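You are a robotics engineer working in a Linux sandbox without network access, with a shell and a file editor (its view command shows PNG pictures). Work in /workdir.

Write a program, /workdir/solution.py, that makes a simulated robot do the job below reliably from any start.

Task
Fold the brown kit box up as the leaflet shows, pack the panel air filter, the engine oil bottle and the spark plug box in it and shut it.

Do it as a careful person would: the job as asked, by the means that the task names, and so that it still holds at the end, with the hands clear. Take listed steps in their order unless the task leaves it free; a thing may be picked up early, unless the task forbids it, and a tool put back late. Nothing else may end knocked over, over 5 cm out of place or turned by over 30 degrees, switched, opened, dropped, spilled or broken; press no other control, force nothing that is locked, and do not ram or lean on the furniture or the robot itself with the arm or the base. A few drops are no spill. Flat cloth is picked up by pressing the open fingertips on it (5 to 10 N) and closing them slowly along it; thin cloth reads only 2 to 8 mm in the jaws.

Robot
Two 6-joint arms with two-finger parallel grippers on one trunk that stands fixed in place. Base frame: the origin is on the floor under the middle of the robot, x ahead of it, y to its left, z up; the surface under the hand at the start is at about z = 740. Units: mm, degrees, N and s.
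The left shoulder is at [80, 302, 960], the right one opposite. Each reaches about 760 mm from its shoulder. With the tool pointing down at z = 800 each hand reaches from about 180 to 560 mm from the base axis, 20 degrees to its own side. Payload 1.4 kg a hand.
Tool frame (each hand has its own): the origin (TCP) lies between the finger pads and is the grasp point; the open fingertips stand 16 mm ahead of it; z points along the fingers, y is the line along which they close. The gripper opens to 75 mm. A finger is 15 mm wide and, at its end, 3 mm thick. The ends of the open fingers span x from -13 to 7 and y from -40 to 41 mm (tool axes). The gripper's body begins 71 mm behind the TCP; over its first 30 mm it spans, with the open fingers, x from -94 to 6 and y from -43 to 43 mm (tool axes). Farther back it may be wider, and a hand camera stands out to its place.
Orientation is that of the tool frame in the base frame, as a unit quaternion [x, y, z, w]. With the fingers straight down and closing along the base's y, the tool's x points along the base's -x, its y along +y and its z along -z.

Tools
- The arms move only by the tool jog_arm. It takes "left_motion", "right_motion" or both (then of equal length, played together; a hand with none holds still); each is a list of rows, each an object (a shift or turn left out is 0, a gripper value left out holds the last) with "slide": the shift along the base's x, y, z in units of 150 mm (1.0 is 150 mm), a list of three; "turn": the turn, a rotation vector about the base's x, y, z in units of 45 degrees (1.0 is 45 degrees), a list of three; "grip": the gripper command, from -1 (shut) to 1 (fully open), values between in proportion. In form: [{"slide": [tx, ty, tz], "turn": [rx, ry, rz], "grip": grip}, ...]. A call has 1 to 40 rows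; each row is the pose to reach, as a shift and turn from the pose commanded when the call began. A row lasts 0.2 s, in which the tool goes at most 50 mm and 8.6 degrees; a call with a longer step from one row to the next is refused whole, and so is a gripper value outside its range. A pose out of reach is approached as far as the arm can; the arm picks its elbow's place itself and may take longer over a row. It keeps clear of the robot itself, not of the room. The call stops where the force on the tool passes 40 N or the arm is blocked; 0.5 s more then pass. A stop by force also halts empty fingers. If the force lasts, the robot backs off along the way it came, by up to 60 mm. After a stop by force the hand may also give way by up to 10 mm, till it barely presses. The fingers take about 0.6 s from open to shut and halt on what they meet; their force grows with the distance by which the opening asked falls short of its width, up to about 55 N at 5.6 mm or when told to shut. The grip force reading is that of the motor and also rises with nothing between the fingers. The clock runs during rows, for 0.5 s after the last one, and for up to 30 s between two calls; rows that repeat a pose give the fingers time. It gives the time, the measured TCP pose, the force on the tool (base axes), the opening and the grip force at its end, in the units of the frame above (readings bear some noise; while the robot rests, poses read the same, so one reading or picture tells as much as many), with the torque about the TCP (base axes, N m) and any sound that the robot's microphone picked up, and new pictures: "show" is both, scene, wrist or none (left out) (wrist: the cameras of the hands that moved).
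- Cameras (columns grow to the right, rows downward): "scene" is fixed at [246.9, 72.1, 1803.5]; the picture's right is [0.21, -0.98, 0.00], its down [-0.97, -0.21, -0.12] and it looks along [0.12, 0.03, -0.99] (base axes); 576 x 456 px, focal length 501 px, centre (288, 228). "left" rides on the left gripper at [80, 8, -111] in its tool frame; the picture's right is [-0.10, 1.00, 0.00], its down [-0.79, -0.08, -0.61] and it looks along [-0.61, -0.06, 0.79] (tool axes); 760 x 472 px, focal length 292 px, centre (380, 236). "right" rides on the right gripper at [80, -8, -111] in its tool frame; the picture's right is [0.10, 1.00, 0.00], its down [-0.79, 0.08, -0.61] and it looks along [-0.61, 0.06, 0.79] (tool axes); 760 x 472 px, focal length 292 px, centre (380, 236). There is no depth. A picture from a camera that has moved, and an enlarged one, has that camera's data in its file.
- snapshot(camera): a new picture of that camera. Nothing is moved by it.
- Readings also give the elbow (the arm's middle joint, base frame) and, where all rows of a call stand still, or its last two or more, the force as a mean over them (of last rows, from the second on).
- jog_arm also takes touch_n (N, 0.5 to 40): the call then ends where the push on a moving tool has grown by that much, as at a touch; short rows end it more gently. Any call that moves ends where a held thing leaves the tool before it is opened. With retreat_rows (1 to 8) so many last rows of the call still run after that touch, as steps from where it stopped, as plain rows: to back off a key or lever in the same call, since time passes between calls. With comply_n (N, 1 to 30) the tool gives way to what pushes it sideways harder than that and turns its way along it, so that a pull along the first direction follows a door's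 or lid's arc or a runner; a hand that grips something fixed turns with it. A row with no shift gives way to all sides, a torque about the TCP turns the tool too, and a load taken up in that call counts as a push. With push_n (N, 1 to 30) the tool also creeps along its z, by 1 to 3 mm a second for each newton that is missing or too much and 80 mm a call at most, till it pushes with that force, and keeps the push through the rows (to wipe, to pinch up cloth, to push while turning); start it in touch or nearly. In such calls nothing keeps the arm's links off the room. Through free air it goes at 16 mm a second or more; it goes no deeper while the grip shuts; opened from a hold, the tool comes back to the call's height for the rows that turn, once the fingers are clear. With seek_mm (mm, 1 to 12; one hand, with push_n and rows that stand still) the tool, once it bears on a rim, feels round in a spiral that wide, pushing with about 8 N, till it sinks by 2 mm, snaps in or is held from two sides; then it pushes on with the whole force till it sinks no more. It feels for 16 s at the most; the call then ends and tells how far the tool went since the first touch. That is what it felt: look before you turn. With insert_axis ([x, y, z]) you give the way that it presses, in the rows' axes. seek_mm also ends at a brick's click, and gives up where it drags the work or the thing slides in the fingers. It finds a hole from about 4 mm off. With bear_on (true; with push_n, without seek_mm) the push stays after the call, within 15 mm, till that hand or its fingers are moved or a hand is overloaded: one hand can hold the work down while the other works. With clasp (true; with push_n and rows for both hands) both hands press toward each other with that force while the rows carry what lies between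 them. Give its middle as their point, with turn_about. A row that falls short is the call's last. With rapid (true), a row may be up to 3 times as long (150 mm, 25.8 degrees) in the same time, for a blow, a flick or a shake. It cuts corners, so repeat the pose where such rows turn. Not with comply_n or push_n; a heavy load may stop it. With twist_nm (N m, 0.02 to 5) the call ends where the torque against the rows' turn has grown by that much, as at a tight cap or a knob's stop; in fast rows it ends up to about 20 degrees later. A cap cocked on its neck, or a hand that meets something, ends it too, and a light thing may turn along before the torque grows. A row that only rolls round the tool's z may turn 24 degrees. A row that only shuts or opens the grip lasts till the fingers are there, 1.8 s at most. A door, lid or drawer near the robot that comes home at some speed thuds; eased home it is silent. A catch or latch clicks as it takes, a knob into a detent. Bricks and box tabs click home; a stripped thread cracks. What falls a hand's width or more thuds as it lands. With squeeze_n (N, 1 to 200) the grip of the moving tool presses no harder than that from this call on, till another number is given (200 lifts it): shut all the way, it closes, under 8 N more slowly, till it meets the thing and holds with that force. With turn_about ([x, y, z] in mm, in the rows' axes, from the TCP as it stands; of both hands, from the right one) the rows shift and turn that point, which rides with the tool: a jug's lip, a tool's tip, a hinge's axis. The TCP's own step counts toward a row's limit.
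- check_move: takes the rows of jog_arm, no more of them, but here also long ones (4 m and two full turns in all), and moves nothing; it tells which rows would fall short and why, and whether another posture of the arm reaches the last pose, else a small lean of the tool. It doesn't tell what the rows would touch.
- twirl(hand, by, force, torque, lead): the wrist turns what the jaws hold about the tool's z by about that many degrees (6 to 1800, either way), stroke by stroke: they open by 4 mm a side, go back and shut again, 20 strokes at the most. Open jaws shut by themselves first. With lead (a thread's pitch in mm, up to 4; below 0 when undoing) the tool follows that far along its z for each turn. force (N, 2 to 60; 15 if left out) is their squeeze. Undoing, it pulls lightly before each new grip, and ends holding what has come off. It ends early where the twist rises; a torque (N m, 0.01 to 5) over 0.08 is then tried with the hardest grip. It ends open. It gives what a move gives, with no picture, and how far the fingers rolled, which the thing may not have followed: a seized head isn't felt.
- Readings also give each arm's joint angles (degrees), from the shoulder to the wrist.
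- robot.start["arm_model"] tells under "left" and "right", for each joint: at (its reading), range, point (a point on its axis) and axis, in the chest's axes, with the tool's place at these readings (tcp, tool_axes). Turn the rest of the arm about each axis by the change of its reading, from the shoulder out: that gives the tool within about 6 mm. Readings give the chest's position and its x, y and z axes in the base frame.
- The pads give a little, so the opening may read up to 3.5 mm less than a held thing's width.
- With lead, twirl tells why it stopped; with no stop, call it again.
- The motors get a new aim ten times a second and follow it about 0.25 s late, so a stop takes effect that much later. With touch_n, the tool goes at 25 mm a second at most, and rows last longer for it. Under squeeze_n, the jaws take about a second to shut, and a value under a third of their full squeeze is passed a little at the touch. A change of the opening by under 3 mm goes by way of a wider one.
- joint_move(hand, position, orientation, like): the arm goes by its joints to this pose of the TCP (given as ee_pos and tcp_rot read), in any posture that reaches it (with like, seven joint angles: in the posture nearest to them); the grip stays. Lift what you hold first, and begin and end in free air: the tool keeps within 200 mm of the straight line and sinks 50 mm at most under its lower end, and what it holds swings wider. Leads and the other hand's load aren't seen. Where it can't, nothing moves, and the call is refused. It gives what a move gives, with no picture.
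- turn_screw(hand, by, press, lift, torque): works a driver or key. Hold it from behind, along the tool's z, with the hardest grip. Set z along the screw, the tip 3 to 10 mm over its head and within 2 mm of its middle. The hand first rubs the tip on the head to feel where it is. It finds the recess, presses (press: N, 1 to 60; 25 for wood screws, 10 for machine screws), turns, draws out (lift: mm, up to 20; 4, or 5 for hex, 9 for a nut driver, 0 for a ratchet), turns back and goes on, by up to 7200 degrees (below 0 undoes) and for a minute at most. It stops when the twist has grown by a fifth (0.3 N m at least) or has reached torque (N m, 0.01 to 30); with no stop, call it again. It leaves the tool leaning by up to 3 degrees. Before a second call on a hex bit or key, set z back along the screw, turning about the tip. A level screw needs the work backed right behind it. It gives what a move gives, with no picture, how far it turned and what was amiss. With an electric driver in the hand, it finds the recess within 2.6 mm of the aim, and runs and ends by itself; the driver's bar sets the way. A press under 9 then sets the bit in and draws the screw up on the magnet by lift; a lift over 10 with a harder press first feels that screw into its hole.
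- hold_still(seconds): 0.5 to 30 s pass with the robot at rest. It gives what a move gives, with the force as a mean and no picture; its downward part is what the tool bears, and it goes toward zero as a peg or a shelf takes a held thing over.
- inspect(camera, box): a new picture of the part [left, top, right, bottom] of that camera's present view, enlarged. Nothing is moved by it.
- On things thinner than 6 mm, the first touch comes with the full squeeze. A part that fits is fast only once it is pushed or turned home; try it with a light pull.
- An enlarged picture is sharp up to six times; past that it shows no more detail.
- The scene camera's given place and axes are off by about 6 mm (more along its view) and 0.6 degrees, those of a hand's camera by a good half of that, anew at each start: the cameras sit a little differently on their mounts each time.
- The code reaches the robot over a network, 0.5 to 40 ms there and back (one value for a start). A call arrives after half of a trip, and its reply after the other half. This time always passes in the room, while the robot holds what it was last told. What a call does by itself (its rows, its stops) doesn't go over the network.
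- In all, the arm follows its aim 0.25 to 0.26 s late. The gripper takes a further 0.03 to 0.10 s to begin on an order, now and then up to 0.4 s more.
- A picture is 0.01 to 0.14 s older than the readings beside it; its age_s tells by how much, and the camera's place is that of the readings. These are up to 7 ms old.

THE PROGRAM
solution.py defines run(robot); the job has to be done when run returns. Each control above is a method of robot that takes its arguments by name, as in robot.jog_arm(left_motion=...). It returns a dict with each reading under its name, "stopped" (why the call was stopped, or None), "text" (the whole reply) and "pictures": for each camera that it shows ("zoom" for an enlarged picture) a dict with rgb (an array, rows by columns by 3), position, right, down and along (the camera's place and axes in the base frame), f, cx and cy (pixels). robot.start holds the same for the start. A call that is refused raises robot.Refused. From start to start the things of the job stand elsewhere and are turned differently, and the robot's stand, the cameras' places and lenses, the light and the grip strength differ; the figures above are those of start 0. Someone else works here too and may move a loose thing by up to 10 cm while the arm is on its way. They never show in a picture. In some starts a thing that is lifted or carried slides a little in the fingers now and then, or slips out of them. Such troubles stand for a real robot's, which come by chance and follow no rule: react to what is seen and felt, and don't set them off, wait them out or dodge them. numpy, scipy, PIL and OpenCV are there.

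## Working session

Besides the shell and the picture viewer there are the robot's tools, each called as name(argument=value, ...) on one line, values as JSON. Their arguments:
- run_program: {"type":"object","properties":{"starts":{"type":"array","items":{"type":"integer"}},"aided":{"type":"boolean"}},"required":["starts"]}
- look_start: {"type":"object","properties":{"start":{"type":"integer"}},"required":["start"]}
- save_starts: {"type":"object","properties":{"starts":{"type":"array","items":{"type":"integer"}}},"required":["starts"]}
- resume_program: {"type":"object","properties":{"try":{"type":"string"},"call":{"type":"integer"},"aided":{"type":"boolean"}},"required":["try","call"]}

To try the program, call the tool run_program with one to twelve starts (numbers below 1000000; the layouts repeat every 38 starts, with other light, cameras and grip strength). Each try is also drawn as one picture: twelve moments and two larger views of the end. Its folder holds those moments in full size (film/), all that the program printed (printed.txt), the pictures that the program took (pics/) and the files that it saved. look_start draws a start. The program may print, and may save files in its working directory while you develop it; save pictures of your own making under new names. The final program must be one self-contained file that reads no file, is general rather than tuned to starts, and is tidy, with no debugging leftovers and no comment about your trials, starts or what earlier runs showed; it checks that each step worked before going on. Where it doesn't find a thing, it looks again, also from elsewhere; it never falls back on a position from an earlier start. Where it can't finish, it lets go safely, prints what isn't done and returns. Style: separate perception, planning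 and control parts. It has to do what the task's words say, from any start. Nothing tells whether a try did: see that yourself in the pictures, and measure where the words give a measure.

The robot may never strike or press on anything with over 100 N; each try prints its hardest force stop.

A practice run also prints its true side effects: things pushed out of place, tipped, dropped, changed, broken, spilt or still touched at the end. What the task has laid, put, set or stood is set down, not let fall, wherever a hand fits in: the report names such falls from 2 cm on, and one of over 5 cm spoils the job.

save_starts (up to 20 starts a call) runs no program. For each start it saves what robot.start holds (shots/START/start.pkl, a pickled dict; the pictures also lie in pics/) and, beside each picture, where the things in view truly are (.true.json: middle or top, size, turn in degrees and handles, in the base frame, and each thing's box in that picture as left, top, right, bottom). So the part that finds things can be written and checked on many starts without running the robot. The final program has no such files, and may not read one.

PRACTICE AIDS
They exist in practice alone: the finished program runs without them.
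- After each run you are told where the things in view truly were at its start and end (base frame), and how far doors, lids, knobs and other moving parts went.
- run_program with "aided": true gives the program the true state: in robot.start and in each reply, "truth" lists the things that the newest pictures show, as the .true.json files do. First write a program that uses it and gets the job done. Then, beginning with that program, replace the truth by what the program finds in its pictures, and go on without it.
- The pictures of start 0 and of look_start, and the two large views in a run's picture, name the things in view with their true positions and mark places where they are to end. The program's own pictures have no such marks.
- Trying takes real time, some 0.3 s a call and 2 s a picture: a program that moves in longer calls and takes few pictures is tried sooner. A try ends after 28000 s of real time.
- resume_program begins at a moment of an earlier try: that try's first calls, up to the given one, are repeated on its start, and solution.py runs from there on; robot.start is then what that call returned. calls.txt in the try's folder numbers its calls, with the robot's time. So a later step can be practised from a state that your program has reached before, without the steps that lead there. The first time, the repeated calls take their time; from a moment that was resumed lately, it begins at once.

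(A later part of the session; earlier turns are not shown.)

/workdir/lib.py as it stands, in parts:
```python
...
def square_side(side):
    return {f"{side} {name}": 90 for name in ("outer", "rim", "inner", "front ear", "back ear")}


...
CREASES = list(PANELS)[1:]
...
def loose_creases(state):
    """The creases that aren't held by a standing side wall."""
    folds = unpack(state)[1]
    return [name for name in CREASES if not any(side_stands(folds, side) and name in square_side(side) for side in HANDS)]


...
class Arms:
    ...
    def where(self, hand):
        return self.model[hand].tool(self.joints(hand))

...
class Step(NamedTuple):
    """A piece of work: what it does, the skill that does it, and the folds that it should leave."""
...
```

resume_program(try="082_start37", call=327, aided=true)

```text
start 37: the program ran to its end; ended at 811 s after 259 calls; force stops 2, the hardest at 45 N; side effects: none; picture: runs/086_start37/film.png
truly, at the start (base frame, mm): brown kit box middle [426.0, -120.0, 741.0], turned -72.0 degrees; panel air filter middle [604.0, 187.0, 750.0], turned 66.0 degrees; brown kit box inside top [429.0, -119.0, 743.0], turned -72.0 degrees; engine oil bottle middle [424.0, -390.0, 752.0], turned 33.0 degrees; spark plug box middle [412.0, 183.0, 752.0], turned -122.0 degrees; brown kit box front wall middle [342.0, -148.0, 741.0], turned to 0.0 degrees (shut 90.0, open 0.0); brown kit box right front ear middle [380.0, -257.0, 741.0], turned to -0.0 degrees (shut 90.0, open 0.0); brown kit box right outer wall middle [464.0, -236.0, 741.0], turned to -0.0 degrees (shut 90.0, open 0.0); brown kit box right wall top middle [475.0, -267.0, 741.0], turned to 0.0 degrees (shut 90.0, open 0.0); brown kit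 box left front ear middle [307.0, -37.0, 741.0], turned to -0.0 degrees (shut 90.0, open 0.0); brown kit box right inner wall middle [485.0, -297.0, 741.0], turned to 0.0 degrees (shut 90.0, open 0.0); brown kit box back wall middle [509.0, -92.0, 741.0], turned to -0.0 degrees (shut 90.0, open 0.0); brown kit box left outer wall middle [387.0, -4.0, 741.0], turned to -0.0 degrees (shut 90.0, open 0.0); brown kit box right back ear middle [545.0, -203.0, 741.0], turned to 0.0 degrees (shut 90.0, open 0.0); brown kit box left wall top middle [377.0, 27.0, 741.0], turned to 0.0 degrees (shut 90.0, open 0.0); brown kit box left back ear middle [471.0, 17.0, 741.0], turned to 0.0 degrees (shut 90.0, open 0.0)
truly, at the end (base frame, mm): spark plug box middle [426.0, -7.0, 755.0], turned -179.0 degrees; brown kit box right front ear middle [394.0, -98.0, 771.0], turned to 89.5 degrees (shut 90.0, open 0.0); brown kit box right wall top middle [429.0, -96.0, 799.0], turned to 93.3 degrees (shut 90.0, open 0.0); brown kit box left wall top middle [422.0, 84.0, 800.0], turned to 86.5 degrees (shut 90.0, open 0.0); brown kit box right outer wall middle [430.0, -100.0, 771.0], turned to 89.5 degrees (shut 90.0, open 0.0); brown kit box left outer wall middle [422.0, 87.0, 771.0], turned to 89.5 degrees (shut 90.0, open 0.0); brown kit box right lid wing middle [433.0, -88.0, 776.0], turned to 88.9 degrees (shut 90.0, open 0.0); brown kit box left inner wall middle [422.0, 80.0, 771.0], turned to 92.8 degrees (shut 90.0, open 0.0)
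truly, parts that move: brown kit box front wall turns from 90 (shut) to 0 (open) degrees: 0 at the start, 0 to 89.6 on the way, 84.8 at the end; brown kit box right front ear turns from 90 (shut) to 0 (open) degrees: -0 at the start, -0 to 101.9 on the way, 89.5 at the end; brown kit box right outer wall turns from 90 (shut) to 0 (open) degrees: -0 at the start, -0 to 90.7 on the way, 89.5 at the end; brown kit box right wall top turns from 90 (shut) to 0 (open) degrees: 0 at the start, 0 to 95.5 on the way, 93.3 at the end; brown kit box left front ear turns from 90 (shut) to 0 (open) degrees: -0 at the start, -0 to 135.4 on the way, 89.5 at the end; brown kit box right inner wall turns from 90 (shut) to 0 (open) degrees: 0 at the start, 0 to 111.6 on the way, 86 at the end; brown kit box back wall turns from 90 (shut) to 0 (open) degrees: -0 at the start, -0 to 92.3 on the way, 87.6 at the end; brown kit box left outer wall turns from 90 (shut) to 0 (open) degrees: -0 at the start, -0 to 91.2 on the way, 89.5 at the end
```

```bash
cd /workdir; ./lg 086
```

```text
== 086_start37 327:roll-l [the side wall doesn't give way] {(434.8,0.5,-97.3) F=81 B=74 Lo=50 Lt=60 Li=51 | err (0.8,-0.2,-0.1) Li=5 q0.95} 352:carry 364:roll-l [stopped in row 2 (left hand): the force on the tool passed its limit at 43 N] {(420.4,-3.4,-87.3) F=83 B=74 Lo=51 Lt=43 Li=54 | err (-0.1,-0.7,0.0) Li=3 q0.92} 389:roll-l [NOTE 404 heard click, click] {(420.7,-3.5,-88.0) F=84 B=88 Lo=90 Lt=87 Li=92 | err (0.6,-0.3,-0.0) q0.96} 416:roll-r [NOTE 434 heard click, click] {(429.6,-5.7,-88.1) F=86 B=87 Lo=90 Lt=86 Li=93 Ro=90 Rt=94 Ri=86 | err (-0.4,-0.9,0.2) Lt=4 Rt=26 Ri=-30 q0.94} 446:pack-air 476:pack-oil 511:pack-plug 531:wings {(429.4,-5.2,-88.1) F=86 B=88 lid=59 tuck=39 Lw=88 Lo=90 Lt=86 Li=93 Rw=88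 Ro=90 Rt=93 Ri=86 | err (0.2,-1.3,0.2) tuck=3 Lw=26 Lt=4 Rw=16 Rt=27 Ri=-30 q0.89} 560:tuck {(430.0,-5.8,-87.7) F=85 B=88 lid=95 tuck=84 Lw=89 Lo=90 Lt=86 Li=93 Rw=89 Ro=90 Rt=93 Ri=86 | err (0.3,-2.3,0.0) Lw=27 Lt=4 Rw=23 Rt=27 Ri=-30 q0.77} 585:None [2, 2] [end call 585 clock 807 real 552]
```

```bash
cd /workdir; ./sd 086_start37 333 339 r; ./sd 086_start37 370 376 r;  ./sd 086_start37 395 404 r; grep STOP runs/086_start37/detail.txt | grep force | cut -c1-100
```

```text
333 straddle SW l[-40 175 57]F[0 -1 -2]o0.0 
334 straddle l[-21 151 51]F[1 -1 -2]o48.1 B=88
335 straddle l[4 75 51]F[0 -2 -2]o47.9 LFe=114 Lo=91 RBe=95 Lt=80 LBe=100 Li=10 x=429 yaw=-96
336 roll l[7 74 48]F[5 -4 -12]o47.9 LFe=111 Lt=53 LBe=115 Li=55
337 roll l[15 82 42]F[0 -2 -9]o29.8 LFe=96 Lt=43 LBe=103 Li=89 x=433 yaw=-98
# Trying to roll the left side wall over: the side wall doesn't give way
338 withdraw l[18 81 42]F[-1 2 1]o39.7 LFe=89 Lo=87 Lt=67 LBe=93 Li=62
339 withdraw l[-14 84 89]F[-1 0 1]o49.8 LFe=87 Lo=50 Lt=60 Li=51 x=431
370 straddle SW l[-41 173 60]F[0 -1 -3]o0.0 
371 straddle l[-22 150 54]F[1 -1 -2]o48.1 B=88
372 straddle l[0 75 47]F[2 -2 0]o48.3 LFe=120 Lo=84 Lt=57
373 roll l[3 71 47]F[5 -3 -11]o47.9 F=90 LFe=135 Lo=91 Lt=54 LBe=114 Li=54
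 STOP 374 stopped in row 2 (left hand): the force on the tool passed its limit at 43 N (the readings are from after the 
374 roll l[10 68 47]F[4 -3 -9]o43.0 LFe=122 Lt=18 LBe=112 Li=95 x=423 y=0
# Trying to roll the left side wall over: stopped in row 2 (left hand): the force on the tool passed its limit at 43 N (the readings are from after th
375 withdraw l[10 67 46]F[3 0 -3]o52.9 F=88 Lo=88 Lt=38 LBe=98 Li=74
376 withdraw l[-25 74 89]F[-2 2 2]o63.0 LFe=102 Lo=51 RBe=102 Lt=43 Li=54 x=416 y=-4 yaw=-87
395 straddle SW l[-42 171 62]F[-1 0 -2]o0.0 
396 straddle l[-22 148 57]F[0 0 -2]o47.7 B=88
397 straddle l[1 76 46]F[3 -2 -1]o47.9 Lo=82 Lt=53 Li=60
398 roll l[3 72 44]F[3 -2 -7]o47.7 F=87 LFe=119 Lo=91 Lt=46 Li=67
399 roll l[8 77 38]F[11 -4 -27]o33.4 LFe=102 Lt=4 LBe=108 Li=118 x=419 y=-6 yaw=-89
400 roll l[4 84 29]F[-2 2 0]o15.1 LFe=89 Lo=89 Lt=68 LBe=90 Li=102 y=-8
401 seat_tabs l[3 86 29]F[-2 2 -1]o8.4 Lt=72 Li=108
402 seat_tabs l[2 88 31]F[-3 3 5]o8.6 x=417 y=-5 z=743 yaw=-87
403 seat_tabs l[2 88 32]F[-2 3 5]o8.8 
# NOTE 404 heard click, click
404 seat_tabs l[1 90 21]F[11 -4 -28]o9.0 Lt=81 Li=99 z=741
 STOP 374 stopped in row 2 (left hand): the force on the tool passed its limit at 43 N (the readings
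 STOP 434 stopped in row 7 (right hand): the force on the tool passed its limit at 45 N (the reading
```

```bash
cd /workdir; ./ed <<'E'
sub('''    start = x = np.r_[state, np.zeros(2 * len(views))]
    play = np.where(np.isin(CREASES, loose_creases(state)), 5, 0.05)
    spread = np.r_[20, 20, 10, play, 0.05, 0.05, np.full(2 * len(views) - 2, 0.5)]
''','''    loose = np.isin(CREASES, loose_creases(state))
    start = x = np.r_[state[:3], np.where(loose, state[3:], 90), np.zeros(2 * len(views))]
    spread = np.r_[20, 20, 10, np.where(loose, 5, 0.05), 0.05, 0.05, np.full(2 * len(views) - 2, 0.5)]
''')
sub('''            return Step(f"roll the {hand} side wall over", fold_side_wall, (hand,), {**square_side(hand), "front": 85, "back": 86})''','''            squared = {**square_side(hand), "front": 85, "back": 86}
            return Step(f"roll the {hand} side wall over", fold_side_wall, (hand,), squared, tries=7)''')
E
./mk 'USE_TRUTH=False'
```

```text
(no output)
```

run_program(starts=[18,25,0,13,6,3,9,12], aided=true)

```text
start 18: the program ran to its end; ended at 661 s after 486 calls; force stops 3, the hardest at 43 N; side effects: spark plug box was let fall 4 cm into its place; picture: runs/087_start18/film.png
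truly, at the start (base frame, mm): brown kit box middle [253.0, -5.0, 741.0], turned -81.0 degrees; panel air filter middle [394.0, 252.0, 750.0], turned -98.0 degrees; brown kit box inside top [257.0, -4.0, 743.0], turned -81.0 degrees; engine oil bottle middle [339.0, -368.0, 752.0], turned 71.0 degrees; spark plug box middle [292.0, 254.0, 752.0], turned -62.0 degrees; brown kit box right back ear middle [357.0, -105.0, 741.0], turned to 0.0 degrees (shut 90.0, open 0.0); brown kit box right outer wall middle [273.0, -126.0, 741.0], turned to -0.0 degrees (shut 90.0, open 0.0); brown kit box right wall top middle [278.0, -158.0, 741.0], turned to 0.0 degrees (shut 90.0, open 0.0); brown kit box right inner wall middle [283.0, -189.0, 741.0], turned to 0.0 degrees (shut 90.0, open 0.0); brown kit box back wall middle [340.0, 9.0, 741.0], turned to -0.0 degrees (shut 90.0, open 0.0); brown kit box right lid wing middle [443.0, -79.0, 741.0], turned to 0.0 degrees (shut 90.0, open 0.0); brown kit box right front ear middle [186.0, -133.0, 741.0], turned to -0.0 degrees (shut 90.0, open 0.0); brown kit box left back ear middle [320.0, 124.0, 741.0], turned to 0.0 degrees (shut 90.0, open 0.0); brown kit box lid middle [425.0, 23.0, 741.0], turned to -0.0 degrees (shut 90.0, open 0.0); brown kit box left wall top middle [228.0, 148.0, 741.0], turned to 0.0 degrees (shut 90.0, open 0.0); brown kit box front wall middle [166.0, -19.0, 741.0], turned to 0.0 degrees (shut 90.0, open 0.0)
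truly, at the end (base frame, mm): brown kit box middle [429.0, -1.0, 741.0], turned -89.0 degrees; panel air filter middle [433.0, 43.0, 753.0], turned -180.0 degrees; brown kit box inside top [433.0, -1.0, 743.0], turned -89.0 degrees; engine oil bottle middle [432.0, -47.0, 755.0], turned 1.0 degrees; spark plug box middle [409.0, 352.0, 752.0], turned 2.0 degrees; brown kit box right wall top middle [429.0, -91.0, 799.0], turned to 93.6 degrees (shut 90.0, open 0.0); brown kit box left wall top middle [428.0, 89.0, 800.0], turned to 84.5 degrees (shut 90.0, open 0.0); brown kit box right front ear middle [394.0, -91.0, 771.0], turned to 89.5 degrees (shut 90.0, open 0.0); brown kit box left lid wing middle [497.0, 103.0, 858.0], turned to 0.9 degrees (shut 90.0, open 0.0); brown kit box right lid wing middle [499.0, -103.0, 858.0], turned to 0.0 degrees (shut 90.0, open 0.0); brown kit box right outer wall middle [430.0, -94.0, 771.0], turned to 89.5 degrees (shut 90.0, open 0.0); brown kit box left outer wall middle [428.0, 93.0, 771.0], turned to 89.5 degrees (shut 90.0, open 0.0); brown kit box left inner wall middle [428.0, 86.0, 772.0], turned to 94.8 degrees (shut 90.0, open 0.0)
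truly, parts that move: brown kit box right back ear turns from 90 (shut) to 0 (open) degrees: 0 at the start, -8.8 to 170.3 on the way, 89.5 at the end; brown kit box right outer wall turns from 90 (shut) to 0 (open) degrees: -0 at the start, -0 to 90.7 on the way, 89.5 at the end; brown kit box right wall top turns from 90 (shut) to 0 (open) degrees: 0 at the start, 0 to 94.2 on the way, 93.6 at the end; brown kit box right inner wall turns from 90 (shut) to 0 (open) degrees: 0 at the start, 0 to 111 on the way, 85.7 at the end; brown kit box back wall turns from 90 (shut) to 0 (open) degrees: -0 at the start, -0.1 to 140 on the way, 86.8 at the end; brown kit box right lid wing turns from 90 (shut) to 0 (open) degrees: 0 at the start, 0 to 0.2 on the way, 0 at the end; brown kit box right front ear turns from 90 (shut) to 0 (open) degrees: -0 at the start, -13.3 to 172 on the way, 89.5 at the end; brown kit box left back ear turns from 90 (shut) to 0 (open) degrees: 0 at the start, -8.8 to 171.6 on the way, 89.5 at the end

start 25: the program ran to its end; ended at 747 s after 544 calls; force stops 2, the hardest at 44 N; side effects: none; picture: runs/087_start25/film.png
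truly, at the start (base frame, mm): brown kit box middle [418.0, -51.0, 741.0], turned -137.0 degrees; panel air filter middle [671.0, 37.0, 750.0], turned 94.0 degrees; brown kit box inside top [421.0, -54.0, 743.0], turned -137.0 degrees; engine oil bottle middle [327.0, -282.0, 752.0], turned -142.0 degrees; spark plug box middle [518.0, 201.0, 752.0], turned -127.0 degrees; brown kit box front wall middle [358.0, 13.0, 741.0], turned to 0.0 degrees (shut 90.0, open 0.0); brown kit box left front ear middle [442.0, 92.0, 741.0], turned to -0.0 degrees (shut 90.0, open 0.0); brown kit box right front ear middle [274.0, -68.0, 741.0], turned to -0.0 degrees (shut 90.0, open 0.0); brown kit box right inner wall middle [283.0, -179.0, 741.0], turned to 0.0 degrees (shut 90.0, open 0.0); brown kit box left outer wall middle [507.0, 33.0, 741.0], turned to -0.0 degrees (shut 90.0, open 0.0); brown kit box right wall top middle [306.0, -158.0, 741.0], turned to 0.0 degrees (shut 90.0, open 0.0); brown kit box right outer wall middle [329.0, -135.0, 741.0], turned to -0.0 degrees (shut 90.0, open 0.0); brown kit box left wall top middle [530.0, 56.0, 741.0], turned to 0.0 degrees (shut 90.0, open 0.0); brown kit box right back ear middle [393.0, -194.0, 741.0], turned to 0.0 degrees (shut 90.0, open 0.0); brown kit box left inner wall middle [553.0, 77.0, 741.0], turned to 0.0 degrees (shut 90.0, open 0.0); brown kit box back wall middle [479.0, -115.0, 741.0], turned to -0.0 degrees (shut 90.0, open 0.0)
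truly, at the end (base frame, mm): brown kit box middle [439.0, -4.0, 741.0], turned -90.0 degrees; panel air filter middle [444.0, 44.0, 753.0], turned 176.0 degrees; brown kit box inside top [443.0, -4.0, 743.0], turned -90.0 degrees; engine oil bottle middle [440.0, -50.0, 755.0], turned -180.0 degrees; spark plug box middle [439.0, -3.0, 755.0], turned 180.0 degrees; brown kit box right wall top middle [439.0, -94.0, 799.0], turned to 92.8 degrees (shut 90.0, open 0.0); brown kit box right front ear middle [404.0, -94.0, 771.0], turned to 89.5 degrees (shut 90.0, open 0.0); brown kit box left wall top middle [440.0, 86.0, 800.0], turned to 89.4 degrees (shut 90.0, open 0.0); brown kit box left front ear middle [405.0, 86.0, 771.0], turned to 89.5 degrees (shut 90.0, open 0.0); brown kit box right outer wall middle [439.0, -98.0, 771.0], turned to 89.5 degrees (shut 90.0, open 0.0); brown kit box left outer wall middle [440.0, 89.0, 771.0], turned to 89.5 degrees (shut 90.0, open 0.0); brown kit box right inner wall middle [439.0, -91.0, 771.0], turned to 86.5 degrees (shut 90.0, open 0.0); brown kit box right lid wing middle [441.0, -87.0, 776.0], turned to 88.9 degrees (shut 90.0, open 0.0); brown kit box left inner wall middle [440.0, 82.0, 771.0], turned to 89.9 degrees (shut 90.0, open 0.0); brown kit box left lid wing middle [442.0, 78.0, 776.0], turned to 88.9 degrees (shut 90.0, open 0.0); box leaflet middle [628.0, -402.0, 873.0], turned -128.0 degrees
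truly, parts that move: brown kit box front wall turns from 90 (shut) to 0 (open) degrees: 0 at the start, 0 to 141.4 on the way, 85.6 at the end; brown kit box left front ear turns from 90 (shut) to 0 (open) degrees: -0 at the start, -13.8 to 172 on the way, 89.5 at the end; brown kit box right front ear turns from 90 (shut) to 0 (open) degrees: -0 at the start, -13.8 to 172 on the way, 89.5 at the end; brown kit box right inner wall turns from 90 (shut) to 0 (open) degrees: 0 at the start, 0 to 110.9 on the way, 86.5 at the end; brown kit box left outer wall turns from 90 (shut) to 0 (open) degrees: -0 at the start, -0 to 90.8 on the way, 89.5 at the end; brown kit box right wall top turns from 90 (shut) to 0 (open) degrees: 0 at the start, 0 to 96.8 on the way, 92.8 at the end; brown kit box right outer wall turns from 90 (shut) to 0 (open) degrees: -0 at the start, -0 to 90.7 on the way, 89.5 at the end; brown kit box left wall top turns from 90 (shut) to 0 (open) degrees: 0 at the start, 0 to 90.8 on the way, 89.4 at the end

start 0: the program ran to its end; ended at 683 s after 497 calls; force stops 1, the hardest at 43 N; side effects: none; picture: runs/087_start0/film.png
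truly, at the start (base frame, mm): brown kit box middle [296.0, 149.0, 741.0], turned -89.0 degrees; panel air filter middle [563.0, 373.0, 750.0], turned 110.0 degrees; brown kit box inside top [300.0, 149.0, 743.0], turned -89.0 degrees; engine oil bottle middle [460.0, -225.0, 752.0], turned -126.0 degrees; spark plug box middle [435.0, 350.0, 752.0], turned 119.0 degrees; brown kit box left inner wall middle [294.0, 336.0, 741.0], turned to 0.0 degrees (shut 90.0, open 0.0); brown kit box left wall top middle [295.0, 304.0, 741.0], turned to 0.0 degrees (shut 90.0, open 0.0); brown kit box right wall top middle [298.0, -6.0, 741.0], turned to 0.0 degrees (shut 90.0, open 0.0); brown kit box right outer wall middle [298.0, 26.0, 741.0], turned to -0.0 degrees (shut 90.0, open 0.0); brown kit box right inner wall middle [298.0, -38.0, 741.0], turned to 0.0 degrees (shut 90.0, open 0.0); brown kit box left outer wall middle [295.0, 271.0, 741.0], turned to -0.0 degrees (shut 90.0, open 0.0); brown kit box right front ear middle [211.0, 32.0, 741.0], turned to -0.0 degrees (shut 90.0, open 0.0); brown kit box left front ear middle [208.0, 264.0, 741.0], turned to -0.0 degrees (shut 90.0, open 0.0); brown kit box left back ear middle [382.0, 266.0, 741.0], turned to 0.0 degrees (shut 90.0, open 0.0); brown kit box right back ear middle [384.0, 34.0, 741.0], turned to 0.0 degrees (shut 90.0, open 0.0); brown kit box front wall middle [209.0, 148.0, 741.0], turned to -0.0 degrees (shut 90.0, open 0.0)
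truly, at the end (base frame, mm): spark plug box middle [439.0, -3.0, 755.0], turned 179.0 degrees; brown kit box left wall top middle [440.0, 89.0, 799.0], turned to 92.0 degrees (shut 90.0, open 0.0); brown kit box right front ear middle [403.0, -91.0, 771.0], turned to 89.5 degrees (shut 90.0, open 0.0); brown kit box right wall top middle [438.0, -92.0, 799.0], turned to 92.7 degrees (shut 90.0, open 0.0); brown kit box left outer wall middle [440.0, 92.0, 771.0], turned to 89.5 degrees (shut 90.0, open 0.0); brown kit box right outer wall middle [438.0, -95.0, 771.0], turned to 89.5 degrees (shut 90.0, open 0.0); brown kit box left inner wall middle [440.0, 85.0, 771.0], turned to 87.3 degrees (shut 90.0, open 0.0); brown kit box left lid wing middle [444.0, 81.0, 776.0], turned to 88.9 degrees (shut 90.0, open 0.0); brown kit box right inner wall middle [438.0, -88.0, 771.0], turned to 86.6 degrees (shut 90.0, open 0.0); brown kit box right lid wing middle [442.0, -84.0, 776.0], turned to 88.9 degrees (shut 90.0, open 0.0)
truly, parts that move: brown kit box left inner wall turns from 90 (shut) to 0 (open) degrees: 0 at the start, 0 to 111.9 on the way, 87.3 at the end; brown kit box left wall top turns from 90 (shut) to 0 (open) degrees: 0 at the start, 0 to 96.1 on the way, 92 at the end; brown kit box right wall top turns from 90 (shut) to 0 (open) degrees: 0 at the start, 0 to 97.7 on the way, 92.7 at the end; brown kit box right outer wall turns from 90 (shut) to 0 (open) degrees: -0 at the start, -0 to 90.7 on the way, 89.5 at the end; brown kit box right inner wall turns from 90 (shut) to 0 (open) degrees: 0 at the start, 0 to 109.2 on the way, 86.6 at the end; brown kit box left outer wall turns from 90 (shut) to 0 (open) degrees: -0 at the start, -0 to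 90.8 on the way, 89.5 at the end; brown kit box right front ear turns from 90 (shut) to 0 (open) degrees: -0 at the start, -19 to 172 on the way, 89.5 at the end; brown kit box left front ear turns from 90 (shut) to 0 (open) degrees: -0 at the start, -19 to 172 on the way, 89.5 at the end

start 13: the program ran to its end; ended at 683 s after 485 calls; force stops 0; side effects: none; picture: runs/087_start13/film.png
truly, at the start (base frame, mm): brown kit box middle [381.0, -143.0, 741.0], turned -4.0 degrees; panel air filter middle [515.0, 244.0, 750.0], turned 90.0 degrees; brown kit box inside top [381.0, -139.0, 743.0], turned -4.0 degrees; engine oil bottle middle [468.0, -388.0, 752.0], turned -52.0 degrees; spark plug box middle [311.0, 236.0, 752.0], turned 70.0 degrees; brown kit box front wall middle [375.0, -230.0, 741.0], turned to 0.0 degrees (shut 90.0, open 0.0); brown kit box left lid wing middle [290.0, 40.0, 741.0], turned to 0.0 degrees (shut 90.0, open 0.0); brown kit box tuck flap middle [399.0, 114.0, 741.0], turned to -0.0 degrees (shut 90.0, open 0.0); brown kit box left front ear middle [259.0, -221.0, 741.0], turned to -0.0 degrees (shut 90.0, open 0.0); brown kit box left outer wall middle [259.0, -134.0, 741.0], turned to -0.0 degrees (shut 90.0, open 0.0); brown kit box lid middle [393.0, 31.0, 741.0], turned to -0.0 degrees (shut 90.0, open 0.0); brown kit box left wall top middle [227.0, -132.0, 741.0], turned to -0.0 degrees (shut 90.0, open 0.0); brown kit box back wall middle [387.0, -55.0, 741.0], turned to -0.0 degrees (shut 90.0, open 0.0); brown kit box right front ear middle [491.0, -238.0, 741.0], turned to -0.0 degrees (shut 90.0, open 0.0); brown kit box left back ear middle [271.0, -48.0, 741.0], turned to 0.0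 degrees (shut 90.0, open 0.0); brown kit box right outer wall middle [503.0, -152.0, 741.0], turned to -0.0 degrees (shut 90.0, open 0.0)
truly, at the end (base frame, mm): spark plug box middle [425.0, 0.0, 755.0], turned 1.0 degrees; brown kit box right front ear middle [389.0, -89.0, 772.0], turned to 89.5 degrees (shut 90.0, open 0.0); brown kit box right wall top middle [425.0, -88.0, 799.0], turned to 92.6 degrees (shut 90.0, open 0.0); brown kit box left wall top middle [422.0, 92.0, 799.0], turned to 91.3 degrees (shut 90.0, open 0.0); brown kit box right outer wall middle [425.0, -92.0, 771.0], turned to 89.5 degrees (shut 90.0, open 0.0); brown kit box left outer wall middle [422.0, 96.0, 771.0], turned to 89.5 degrees (shut 90.0, open 0.0); brown kit box right inner wall middle [425.0, -84.0, 771.0], turned to 86.7 degrees (shut 90.0, open 0.0); brown kit box left inner wall middle [422.0, 88.0, 771.0], turned to 88.0 degrees (shut 90.0, open 0.0); brown kit box right lid wing middle [429.0, -80.0, 776.0], turned to 88.9 degrees (shut 90.0, open 0.0)
truly, parts that move: brown kit box front wall turns from 90 (shut) to 0 (open) degrees: 0 at the start, 0 to 141.8 on the way, 84.6 at the end; brown kit box left lid wing turns from 90 (shut) to 0 (open) degrees: 0 at the start, -1.4 to 94.5 on the way, 88.9 at the end; brown kit box tuck flap turns from 90 (shut) to 0 (open) degrees: -0 at the start, -2.7 to 106 on the way, 83.9 at the end; brown kit box left front ear turns from 90 (shut) to 0 (open) degrees: -0 at the start, -14.6 to 172 on the way, 89.5 at the end; brown kit box left outer wall turns from 90 (shut) to 0 (open) degrees: -0 at the start, -0 to 90.7 on the way, 89.5 at the end; brown kit box lid turns from 90 (shut) to 0 (open) degrees: -0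 at the start, -27.2 to 95.1 on the way, 95 at the end; brown kit box left wall top turns from 90 (shut) to 0 (open) degrees: -0 at the start, -0 to 92.5 on the way, 91.3 at the end; brown kit box back wall turns from 90 (shut) to 0 (open) degrees: -0 at the start, -0 to 139.8 on the way, 87.3 at the end

start 6: the program ran to its end; ended at 716 s after 527 calls; force stops 1, the hardest at 42 N; side effects: none; picture: runs/087_start6/film.png
truly, at the start (base frame, mm): brown kit box middle [499.0, -140.0, 741.0], turned 5.0 degrees; panel air filter middle [565.0, 255.0, 750.0], turned -141.0 degrees; brown kit box inside top [499.0, -137.0, 743.0], turned 5.0 degrees; engine oil bottle middle [361.0, -422.0, 752.0], turned -137.0 degrees; spark plug box middle [465.0, 367.0, 752.0], turned 167.0 degrees; brown kit box left lid wing middle [381.0, 26.0, 741.0], turned to 0.0 degrees (shut 90.0, open 0.0); brown kit box left inner wall middle [313.0, -156.0, 741.0], turned to -0.0 degrees (shut 90.0, open 0.0); brown kit box left wall top middle [345.0, -154.0, 741.0], turned to -0.0 degrees (shut 90.0, open 0.0); brown kit box left outer wall middle [377.0, -151.0, 741.0], turned to -0.0 degrees (shut 90.0, open 0.0); brown kit box tuck flap middle [477.0, 116.0, 741.0], turned to -0.0 degrees (shut 90.0, open 0.0); brown kit box left back ear middle [376.0, -64.0, 741.0], turned to 0.0 degrees (shut 90.0, open 0.0); brown kit box left front ear middle [391.0, -237.0, 741.0], turned to -0.0 degrees (shut 90.0, open 0.0); brown kit box lid middle [484.0, 33.0, 741.0], turned to -0.0 degrees (shut 90.0, open 0.0); brown kit box back wall middle [491.0, -53.0, 741.0], turned to -0.0 degrees (shut 90.0, open 0.0); brown kit box front wall middle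 [506.0, -228.0, 741.0], turned to 0.0 degrees (shut 90.0, open 0.0); brown kit box right lid wing middle [587.0, 43.0, 741.0], turned to 0.0 degrees (shut 90.0, open 0.0)
truly, at the end (base frame, mm): brown kit box middle [427.0, 1.0, 741.0], turned -89.0 degrees; panel air filter middle [428.0, 49.0, 753.0], turned 179.0 degrees; brown kit box inside top [431.0, 1.0, 743.0], turned -89.0 degrees; engine oil bottle middle [430.0, -46.0, 755.0], turned -177.0 degrees; spark plug box middle [430.0, 1.0, 755.0], turned -179.0 degrees; brown kit box left wall top middle [424.0, 91.0, 800.0], turned to 86.1 degrees (shut 90.0, open 0.0); brown kit box left front ear middle [389.0, 90.0, 772.0], turned to 89.5 degrees (shut 90.0, open 0.0); brown kit box right front ear middle [393.0, -90.0, 772.0], turned to 89.5 degrees (shut 90.0, open 0.0); brown kit box right wall top middle [429.0, -90.0, 799.0], turned to 91.3 degrees (shut 90.0, open 0.0); brown kit box left outer wall middle [424.0, 94.0, 771.0], turned to 89.5 degrees (shut 90.0, open 0.0); brown kit box left inner wall middle [424.0, 87.0, 771.0], turned to 93.2 degrees (shut 90.0, open 0.0); brown kit box left lid wing middle [428.0, 83.0, 776.0], turned to 88.9 degrees (shut 90.0, open 0.0); brown kit box right outer wall middle [429.0, -93.0, 771.0], turned to 89.5 degrees (shut 90.0, open 0.0); brown kit box right inner wall middle [429.0, -86.0, 771.0], turned to 88.0 degrees (shut 90.0, open 0.0); brown kit box right lid wing middle [432.0, -82.0, 776.0], turned to 88.9 degrees (shut 90.0, open 0.0); brown kit box right back ear middle [463.0, -89.0, 770.0], turned to 89.5 degrees (shut 90.0, open 0.0)
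truly, parts that move: brown kit box left lid wing turns from 90 (shut) to 0 (open) degrees: 0 at the start, -0.9 to 93.3 on the way, 88.9 at the end; brown kit box left inner wall turns from 90 (shut) to 0 (open) degrees: -0 at the start, -0 to 110.8 on the way, 93.2 at the end; brown kit box left wall top turns from 90 (shut) to 0 (open) degrees: -0 at the start, -0 to 89 on the way, 86.1 at the end; brown kit box left outer wall turns from 90 (shut) to 0 (open) degrees: -0 at the start, -0 to 90.7 on the way, 89.5 at the end; brown kit box tuck flap turns from 90 (shut) to 0 (open) degrees: -0 at the start, -1.2 to 106.1 on the way, 84.8 at the end; brown kit box left back ear turns from 90 (shut) to 0 (open) degrees: 0 at the start, -3.4 to 168.2 on the way, 89.5 at the end; brown kit box left front ear turns from 90 (shut) to 0 (open) degrees: -0 at the start, -9 to 172 on the way, 89.5 at the end; brown kit box lid turns from 90 (shut) to 0 (open) degrees: -0 at the start, -26.7 to 94.3 on the way, 94.2 at the end

start 3: the program ran to its end; ended at 705 s after 519 calls; force stops 4, the hardest at 44 N; side effects: none; picture: runs/087_start3/film.png
truly, at the start (base frame, mm): brown kit box middle [272.0, 66.0, 741.0], turned -81.0 degrees; panel air filter middle [427.0, 298.0, 750.0], turned -12.0 degrees; brown kit box inside top [276.0, 66.0, 743.0], turned -81.0 degrees; engine oil bottle middle [490.0, -231.0, 752.0], turned 171.0 degrees; spark plug box middle [324.0, 475.0, 752.0], turned 63.0 degrees; brown kit box right outer wall middle [292.0, -55.0, 741.0], turned to -0.0 degrees (shut 90.0, open 0.0); brown kit box right wall top middle [297.0, -87.0, 741.0], turned to 0.0 degrees (shut 90.0, open 0.0); brown kit box right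 front ear middle [206.0, -63.0, 741.0], turned to -0.0 degrees (shut 90.0, open 0.0); brown kit box right inner wall middle [303.0, -119.0, 741.0], turned to 0.0 degrees (shut 90.0, open 0.0); brown kit box right back ear middle [377.0, -35.0, 741.0], turned to 0.0 degrees (shut 90.0, open 0.0); brown kit box front wall middle [186.0, 51.0, 741.0], turned to 0.0 degrees (shut 90.0, open 0.0); brown kit box back wall middle [359.0, 80.0, 741.0], turned to -0.0 degrees (shut 90.0, open 0.0); brown kit box left inner wall middle [242.0, 250.0, 741.0], turned to 0.0 degrees (shut 90.0, open 0.0); brown kit box left wall top middle [247.0, 218.0, 741.0], turned to 0.0 degrees (shut 90.0, open 0.0); brown kit box left back ear middle [339.0, 194.0, 741.0], turned to 0.0 degrees (shut 90.0, open 0.0); brown kit box left outer wall middle [252.0, 186.0, 741.0], turned to -0.0 degrees (shut 90.0, open 0.0)
truly, at the end (base frame, mm): brown kit box middle [442.0, -12.0, 741.0], turned -84.0 degrees; spark plug box middle [443.0, -13.0, 755.0], turned 5.0 degrees; brown kit box right front ear middle [415.0, -105.0, 771.0], turned to 89.5 degrees (shut 90.0, open 0.0); brown kit box right wall top middle [451.0, -102.0, 799.0], turned to 93.3 degrees (shut 90.0, open 0.0); brown kit box left wall top middle [433.0, 78.0, 799.0], turned to 92.6 degrees (shut 90.0, open 0.0); brown kit box right outer wall middle [451.0, -105.0, 771.0], turned to 89.5 degrees (shut 90.0, open 0.0); brown kit box right inner wall middle [450.0, -98.0, 771.0], turned to 86.0 degrees (shut 90.0, open 0.0); brown kit box right lid wing middle [452.0, -94.0, 776.0], turned to 88.9 degrees (shut 90.0, open 0.0); brown kit box left outer wall middle [432.0, 81.0, 771.0], turned to 89.5 degrees (shut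 90.0, open 0.0); brown kit box left inner wall middle [433.0, 74.0, 771.0], turned to 86.7 degrees (shut 90.0, open 0.0); brown kit box front wall middle [380.0, -18.0, 770.0], turned to 84.8 degrees (shut 90.0, open 0.0); brown kit box tuck flap middle [387.0, -18.0, 769.0], turned to 85.4 degrees (shut 90.0, open 0.0)
truly, parts that move: brown kit box right outer wall turns from 90 (shut) to 0 (open) degrees: -0 at the start, -0 to 90.8 on the way, 89.5 at the end; brown kit box right wall top turns from 90 (shut) to 0 (open) degrees: 0 at the start, 0 to 98.5 on the way, 93.3 at the end; brown kit box right front ear turns from 90 (shut) to 0 (open) degrees: -0 at the start, -17.8 to 172 on the way, 89.5 at the end; brown kit box right inner wall turns from 90 (shut) to 0 (open) degrees: 0 at the start, 0 to 110.8 on the way, 86 at the end; brown kit box right back ear turns from 90 (shut) to 0 (open) degrees: 0 at the start, -8 to 171.7 on the way, 89.5 at the end; brown kit box front wall turns from 90 (shut) to 0 (open) degrees: 0 at the start, -0.2 to 142.7 on the way, 84.8 at the end; brown kit box back wall turns from 90 (shut) to 0 (open) degrees: -0 at the start, -0.1 to 139.4 on the way, 88.6 at the end; brown kit box left inner wall turns from 90 (shut) to 0 (open) degrees: 0 at the start, 0 to 108.2 on the way, 86.7 at the end

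start 9: the program ran to its end; ended at 654 s after 481 calls; force stops 0; side effects: none; picture: runs/087_start9/film.png
truly, at the start (base frame, mm): brown kit box middle [463.0, 31.0, 741.0], turned -121.0 degrees; panel air filter middle [358.0, 297.0, 750.0], turned 96.0 degrees; brown kit box inside top [467.0, 29.0, 743.0], turned -121.0 degrees; engine oil bottle middle [567.0, -331.0, 752.0], turned -145.0 degrees; spark plug box middle [698.0, 150.0, 752.0], turned -91.0 degrees; brown kit box right inner wall middle [368.0, -129.0, 741.0], turned to 0.0 degrees (shut 90.0, open 0.0); brown kit box right wall top middle [384.0, -102.0, 741.0], turned to 0.0 degrees (shut 90.0, open 0.0); brown kit box right front ear middle [330.0, -24.0, 741.0], turned to -0.0 degrees (shut 90.0, open 0.0); brown kit box right outer wall middle [401.0, -74.0, 741.0], turned to -0.0 degrees (shut 90.0, open 0.0); brown kit box front wall middle [388.0, 76.0, 741.0], turned to 0.0 degrees (shut 90.0, open 0.0); brown kit box right back ear middle [479.0, -113.0, 741.0], turned to 0.0 degrees (shut 90.0, open 0.0); brown kit box left front ear middle [448.0, 175.0, 741.0], turned to -0.0 degrees (shut 90.0, open 0.0); brown kit box back wall middle [539.0, -14.0, 741.0], turned to -0.0 degrees (shut 90.0, open 0.0); brown kit box right lid wing middle [562.0, -148.0, 741.0], turned to 0.0 degrees (shut 90.0, open 0.0); brown kit box left outer wall middle [526.0, 136.0, 741.0], turned to -0.0 degrees (shut 90.0, open 0.0); brown kit box left wall top middle [543.0, 164.0, 741.0], turned to 0.0 degrees (shut 90.0, open 0.0)
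truly, at the end (base frame, mm): brown kit box middle [417.0, 10.0, 741.0], turned -87.0 degrees; panel air filter middle [416.0, 58.0, 753.0], turned -179.0 degrees; brown kit box inside top [421.0, 10.0, 743.0], turned -87.0 degrees; engine oil bottle middle [421.0, -40.0, 755.0], turned -172.0 degrees; spark plug box middle [418.0, 8.0, 755.0], turned -177.0 degrees; brown kit box left wall top middle [411.0, 100.0, 799.0], turned to 93.7 degrees (shut 90.0, open 0.0); brown kit box left front ear middle [376.0, 98.0, 771.0], turned to 89.5 degrees (shut 90.0, open 0.0); brown kit box right front ear middle [387.0, -82.0, 771.0], turned to 89.5 degrees (shut 90.0, open 0.0); brown kit box right wall top middle [422.0, -80.0, 799.0], turned to 92.8 degrees (shut 90.0, open 0.0); brown kit box left outer wall middle [411.0, 103.0, 771.0], turned to 89.5 degrees (shut 90.0, open 0.0); brown kit box left inner wall middle [412.0, 96.0, 771.0], turned to 85.6 degrees (shut 90.0, open 0.0); brown kit box left lid wing middle [415.0, 92.0, 776.0], turned to 88.9 degrees (shut 90.0, open 0.0); brown kit box right outer wall middle [423.0, -83.0, 771.0], turned to 89.5 degrees (shut 90.0, open 0.0); brown kit box right inner wall middle [422.0, -76.0, 771.0], turned to 86.5 degrees (shut 90.0, open 0.0); brown kit box right lid wing middle [425.0, -72.0, 776.0], turned to 88.9 degrees (shut 90.0, open 0.0)
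truly, parts that move: brown kit box right inner wall turns from 90 (shut) to 0 (open) degrees: 0 at the start, 0 to 111.5 on the way, 86.5 at the end; brown kit box right wall top turns from 90 (shut) to 0 (open) degrees: 0 at the start, 0 to 94.5 on the way, 92.8 at the end; brown kit box right front ear turns from 90 (shut) to 0 (open) degrees: -0 at the start, -12.8 to 172 on the way, 89.5 at the end; brown kit box right outer wall turns from 90 (shut) to 0 (open) degrees: -0 at the start, -0 to 90.7 on the way, 89.5 at the end; brown kit box front wall turns from 90 (shut) to 0 (open) degrees: 0 at the start, 0 to 140.9 on the way, 84.9 at the end; brown kit box right back ear turns from 90 (shut) to 0 (open) degrees: 0 at the start, -5.9 to 170.6 on the way, 89.5 at the end; brown kit box left front ear turns from 90 (shut) to 0 (open) degrees: -0 at the start, -12.8 to 172 on the way, 89.5 at the end; brown kit box back wall turns from 90 (shut) to 0 (open) degrees: -0 at the start, -0 to 138.4 on the way, 88.6 at the end

start 12: the program ran to its end; ended at 675 s after 490 calls; force stops 1, the hardest at 48 N; side effects: none; picture: runs/087_start12/film.png
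truly, at the start (base frame, mm): brown kit box middle [327.0, -94.0, 741.0], turned -92.0 degrees; panel air filter middle [264.0, 256.0, 750.0], turned 151.0 degrees; brown kit box inside top [331.0, -94.0, 743.0], turned -92.0 degrees; engine oil bottle middle [401.0, -337.0, 752.0], turned -144.0 degrees; spark plug box middle [424.0, 191.0, 752.0], turned -59.0 degrees; brown kit box right outer wall middle [323.0, -216.0, 741.0], turned to -0.0 degrees (shut 90.0, open 0.0); brown kit box right wall top middle [322.0, -249.0, 741.0], turned to 0.0 degrees (shut 90.0, open 0.0); brown kit box right back ear middle [410.0, -213.0, 741.0], turned to 0.0 degrees (shut 90.0, open 0.0); brown kit box right inner wall middle [321.0, -281.0, 741.0], turned to 0.0 degrees (shut 90.0, open 0.0); brown kit box right front ear middle [236.0, -207.0, 741.0], turned to -0.0 degrees (shut 90.0, open 0.0); brown kit box back wall middle [415.0, -97.0, 741.0], turned to -0.0 degrees (shut 90.0, open 0.0); brown kit box left inner wall middle [333.0, 93.0, 741.0], turned to 0.0 degrees (shut 90.0, open 0.0); brown kit box front wall middle [239.0, -91.0, 741.0], turned to 0.0 degrees (shut 90.0, open 0.0); brown kit box left wall top middle [332.0, 61.0, 741.0], turned to 0.0 degrees (shut 90.0, open 0.0); brown kit box right lid wing middle [499.0, -203.0, 741.0], turned to 0.0 degrees (shut 90.0, open 0.0); brown kit box left outer wall middle [331.0, 28.0, 741.0], turned to -0.0 degrees (shut 90.0, open 0.0)
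truly, at the end (base frame, mm): spark plug box middle [420.0, 1.0, 755.0], turned 0.0 degrees; brown kit box left wall top middle [419.0, 91.0, 800.0], turned to 90.5 degrees (shut 90.0, open 0.0); brown kit box right wall top middle [420.0, -89.0, 799.0], turned to 92.3 degrees (shut 90.0, open 0.0); brown kit box right front ear middle [384.0, -89.0, 772.0], turned to 89.5 degrees (shut 90.0, open 0.0); brown kit box right outer wall middle [420.0, -92.0, 771.0], turned to 89.5 degrees (shut 90.0, open 0.0); brown kit box left inner wall middle [419.0, 88.0, 771.0], turned to 88.9 degrees (shut 90.0, open 0.0); brown kit box right inner wall middle [420.0, -85.0, 771.0], turned to 87.0 degrees (shut 90.0, open 0.0); brown kit box right lid wing middle [425.0, -81.0, 776.0], turned to 88.9 degrees (shut 90.0, open 0.0)
truly, parts that move: brown kit box right outer wall turns from 90 (shut) to 0 (open) degrees: -0 at the start, -0 to 91.2 on the way, 89.5 at the end; brown kit box right wall top turns from 90 (shut) to 0 (open) degrees: 0 at the start, 0 to 93 on the way, 92.3 at the end; brown kit box right back ear turns from 90 (shut) to 0 (open) degrees: 0 at the start, -8.6 to 172 on the way, 89.5 at the end; brown kit box right inner wall turns from 90 (shut) to 0 (open) degrees: 0 at the start, 0 to 111.3 on the way, 87 at the end; brown kit box right front ear turns from 90 (shut) to 0 (open) degrees: -0 at the start, -14.3 to 172 on the way, 89.5 at the end; brown kit box back wall turns from 90 (shut) to 0 (open) degrees: -0 at the start, -0 to 140.1 on the way, 85.6 at the end; brown kit box left inner wall turns from 90 (shut) to 0 (open) degrees: 0 at the start, 0 to 110.8 on the way, 88.9 at the end; brown kit box front wall turns from 90 (shut) to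 0 (open) degrees: 0 at the start, 0 to 141.6 on the way, 84.6 at the end
```

```bash
cd /workdir; ./lg 087 'tuck the'
```

```text
== 087_start0 63:park-plug 80:park-oil 97:slide 110:slide 123:slide 139:slide 155:pry-front 176:pry-front 197:pry-lid 218:back 246:front 264:carry 276:ears-l 295:ears-r 314:roll-l [NOTE 340 heard click, click] 352:roll-r [NOTE 370 heard click, click] 382:pack-air 402:pack-oil 422:pack-plug 442:wings 471:tuck {(438.0,3.6,-90.1) F=86 B=87 lid=95 tuck=84 Lw=89 Lo=90 Lt=92 Li=87 Rw=89 Ro=90 Rt=93 Ri=87 | err (-1.2,-1.5,-0.2) Ri=3 q0.77} 496:None [2, 2] [The box is folded, packed and shut.] [end call 496 clock 680 real 1044]
== 087_start12 63:park-air 80:park-oil 102:park-plug 124:slide 137:slide 150:slide 163:pry-front 185:pry-lid 206:back 234:front 252:carry 264:ears-l 283:ears-r 302:roll-l [NOTE 328 heard click, click] 340:roll-r [NOTE 358 heard click, click] 370:pack-air 395:pack-oil 415:pack-plug 435:wings 464:tuck {(424.4,2.2,-89.7) F=85 B=86 lid=97 tuck=82 Lw=89 Lo=90 Lt=90 Li=89 Rw=89 Ro=90 Rt=92 Ri=87 | err (-0.1,0.5,-0.2) Rw=7 q0.76} 489:None [2, 2] [The box is folded, packed and shut.] [end call 489 clock 671 real 1095]
== 087_start13 63:park-plug 80:park-oil 97:park-air 114:slide 126:slide 139:slide 152:pry-front 173:pry-lid 194:back 222:front 240:carry 252:ears-l 271:ears-r 290:roll-l [NOTE 316 heard click, click] 328:carry 340:roll-r [NOTE 358 heard click, click] 370:pack-air 390:pack-oil 410:pack-plug 430:wings 459:tuck {(425.7,0.0,-89.3) F=85 B=87 lid=95 tuck=84 Lw=89 Lo=90 Lt=91 Li=88 Rw=89 Ro=90 Rt=93 Ri=87 | err (0.5,-1.9,0.1) Rw=7 Ri=3 q0.78} 484:None [2, 2] [The box is folded, packed and shut.] [end call 484 clock 679 real 1126]
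== 087_start18 78:park-plug 100:park-oil 117:park-air 134:slide 147:slide [stopped in row 34 (left hand): the force on the tool passed its limit at 43 N] 171:slide 187:slide 203:slide 217:pry-front 238:pry-lid 260:back 288:front 306:carry 318:ears-l 337:ears-r 356:roll-l [NOTE 382 heard click, click] 394:roll-r [NOTE 412 heard click, click] [stopped in row 17 (right hand): the force on the tool passed its limit at 41 N] 430:pack-air 450:pack-oil 470:pack-plug [stopped in row 9 (left hand): the held thing left the tool] [Not done: the left hand has caught hold of something.] [end call 485 clock 660 real 948]
== 087_start25 63:park-oil 80:park-plug 97:park-air 109:park-air 124:park-air 141:slide 154:pry-front 176:pry-lid 198:back [NOTE 203 the right forearm leant on something, up to 17 N] [stopped in row 5 (right hand): the arm was blocked (forearm on something outside)] 218:back [same] 238:back 266:front 284:carry 296:ears-l 315:ears-r 334:roll-l [NOTE 360 heard click, click] 372:roll-r [NOTE 390 heard click, click] 402:carry 414:pack-air 434:pack-oil 464:pack-plug 489:wings 518:tuck {(427.5,-3.7,-89.9) F=86 B=89 lid=94 tuck=86 Lw=89 Lo=90 Lt=89 Li=90 Rw=89 Ro=90 Rt=93 Ri=86 | err (-1.2,-1.9,-0.2) Rw=8 Ri=4 q0.79} 543:None [2, 2] [The box is folded, packed and shut.] [end call 543 clock 744 real 1100]
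== 087_start3 63:park-air 80:park-oil 97:slide 110:slide 123:slide [stopped in row 33 (left hand): the force on the tool passed its limit at 42 N] 147:slide 163:slide 179:slide 192:pry-front 213:pry-lid 234:back 262:front 280:carry 292:ears-l 311:ears-r 330:roll-l [NOTE 356 heard click, click] [NOTE 357 left hand out of reach row 1 (row 1: the arm can't take that pose from this posture; short by 0.0 mm and 3.0 degr] [same] 374:roll-r [NOTE 392 heard click, click] 404:pack-air 424:pack-oil 444:pack-plug 464:wings {err (0.5,-0.1,0.2) Lw=26 Li=3 Rt=-3 Ri=4 q0.90} 493:tuck {(433.2,-14.3,-84.5) F=85 B=89 lid=94 tuck=85 Lw=89 Lo=90 Lt=93 Li=87 Rw=89 Ro=90 Rt=93 Ri=86 | err (0.6,0.0,-0.1) Lw=25 Li=3 Rt=-3 Ri=4 q0.87} 518:None [0, 2] [The box is folded, packed and shut.] [end call 518 clock 701 real 1150]
== 087_start6 63:park-oil 80:park-plug 97:slide 111:slide 128:slide 142:pry-front 165:pry-lid 186:back 214:front 232:carry 244:ears-l 263:ears-r 282:roll-l [the side wall doesn't give way] 321:carry 333:roll-l [NOTE 365 heard click, click] 377:roll-r [NOTE 395 heard click, click] 407:pack-air 427:pack-oil 447:pack-plug 472:wings 501:tuck {(423.8,3.2,-88.2) F=84 B=88 lid=94 tuck=85 Lw=89 Lo=90 Lt=86 Li=93 Rw=89 Ro=90 Rt=91 Ri=88 | err (0.1,-0.7,-0.1) Lw=4 Lt=4 Li=-3 q0.82} 526:None [2, 2] [The box is folded, packed and shut.] [end call 526 clock 713 real 1180]
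== 087_start9 63:park-air 80:park-plug 95:park-plug 112:slide 126:slide 139:pry-front 160:pry-lid 182:back 210:front 228:carry 240:ears-l 259:ears-r 278:roll-l [NOTE 304 heard click, click] {err (0.3,-3.1,0.0) Rt=-4 q0.96} 316:roll-r [NOTE 334 heard click, click] 346:pack-air 366:pack-oil 396:pack-plug 426:wings 455:tuck {(424.8,0.9,-87.4) F=85 B=89 lid=94 tuck=85 Lw=89 Lo=90 Lt=94 Li=86 Rw=89 Ro=90 Rt=93 Ri=86 | err (-0.1,0.2,-0.1) Lt=-4 Li=4 Ri=3 q0.78} 480:None [2, 2] [The box is folded, packed and shut.] [end call 480 clock 650 real 1039]
```

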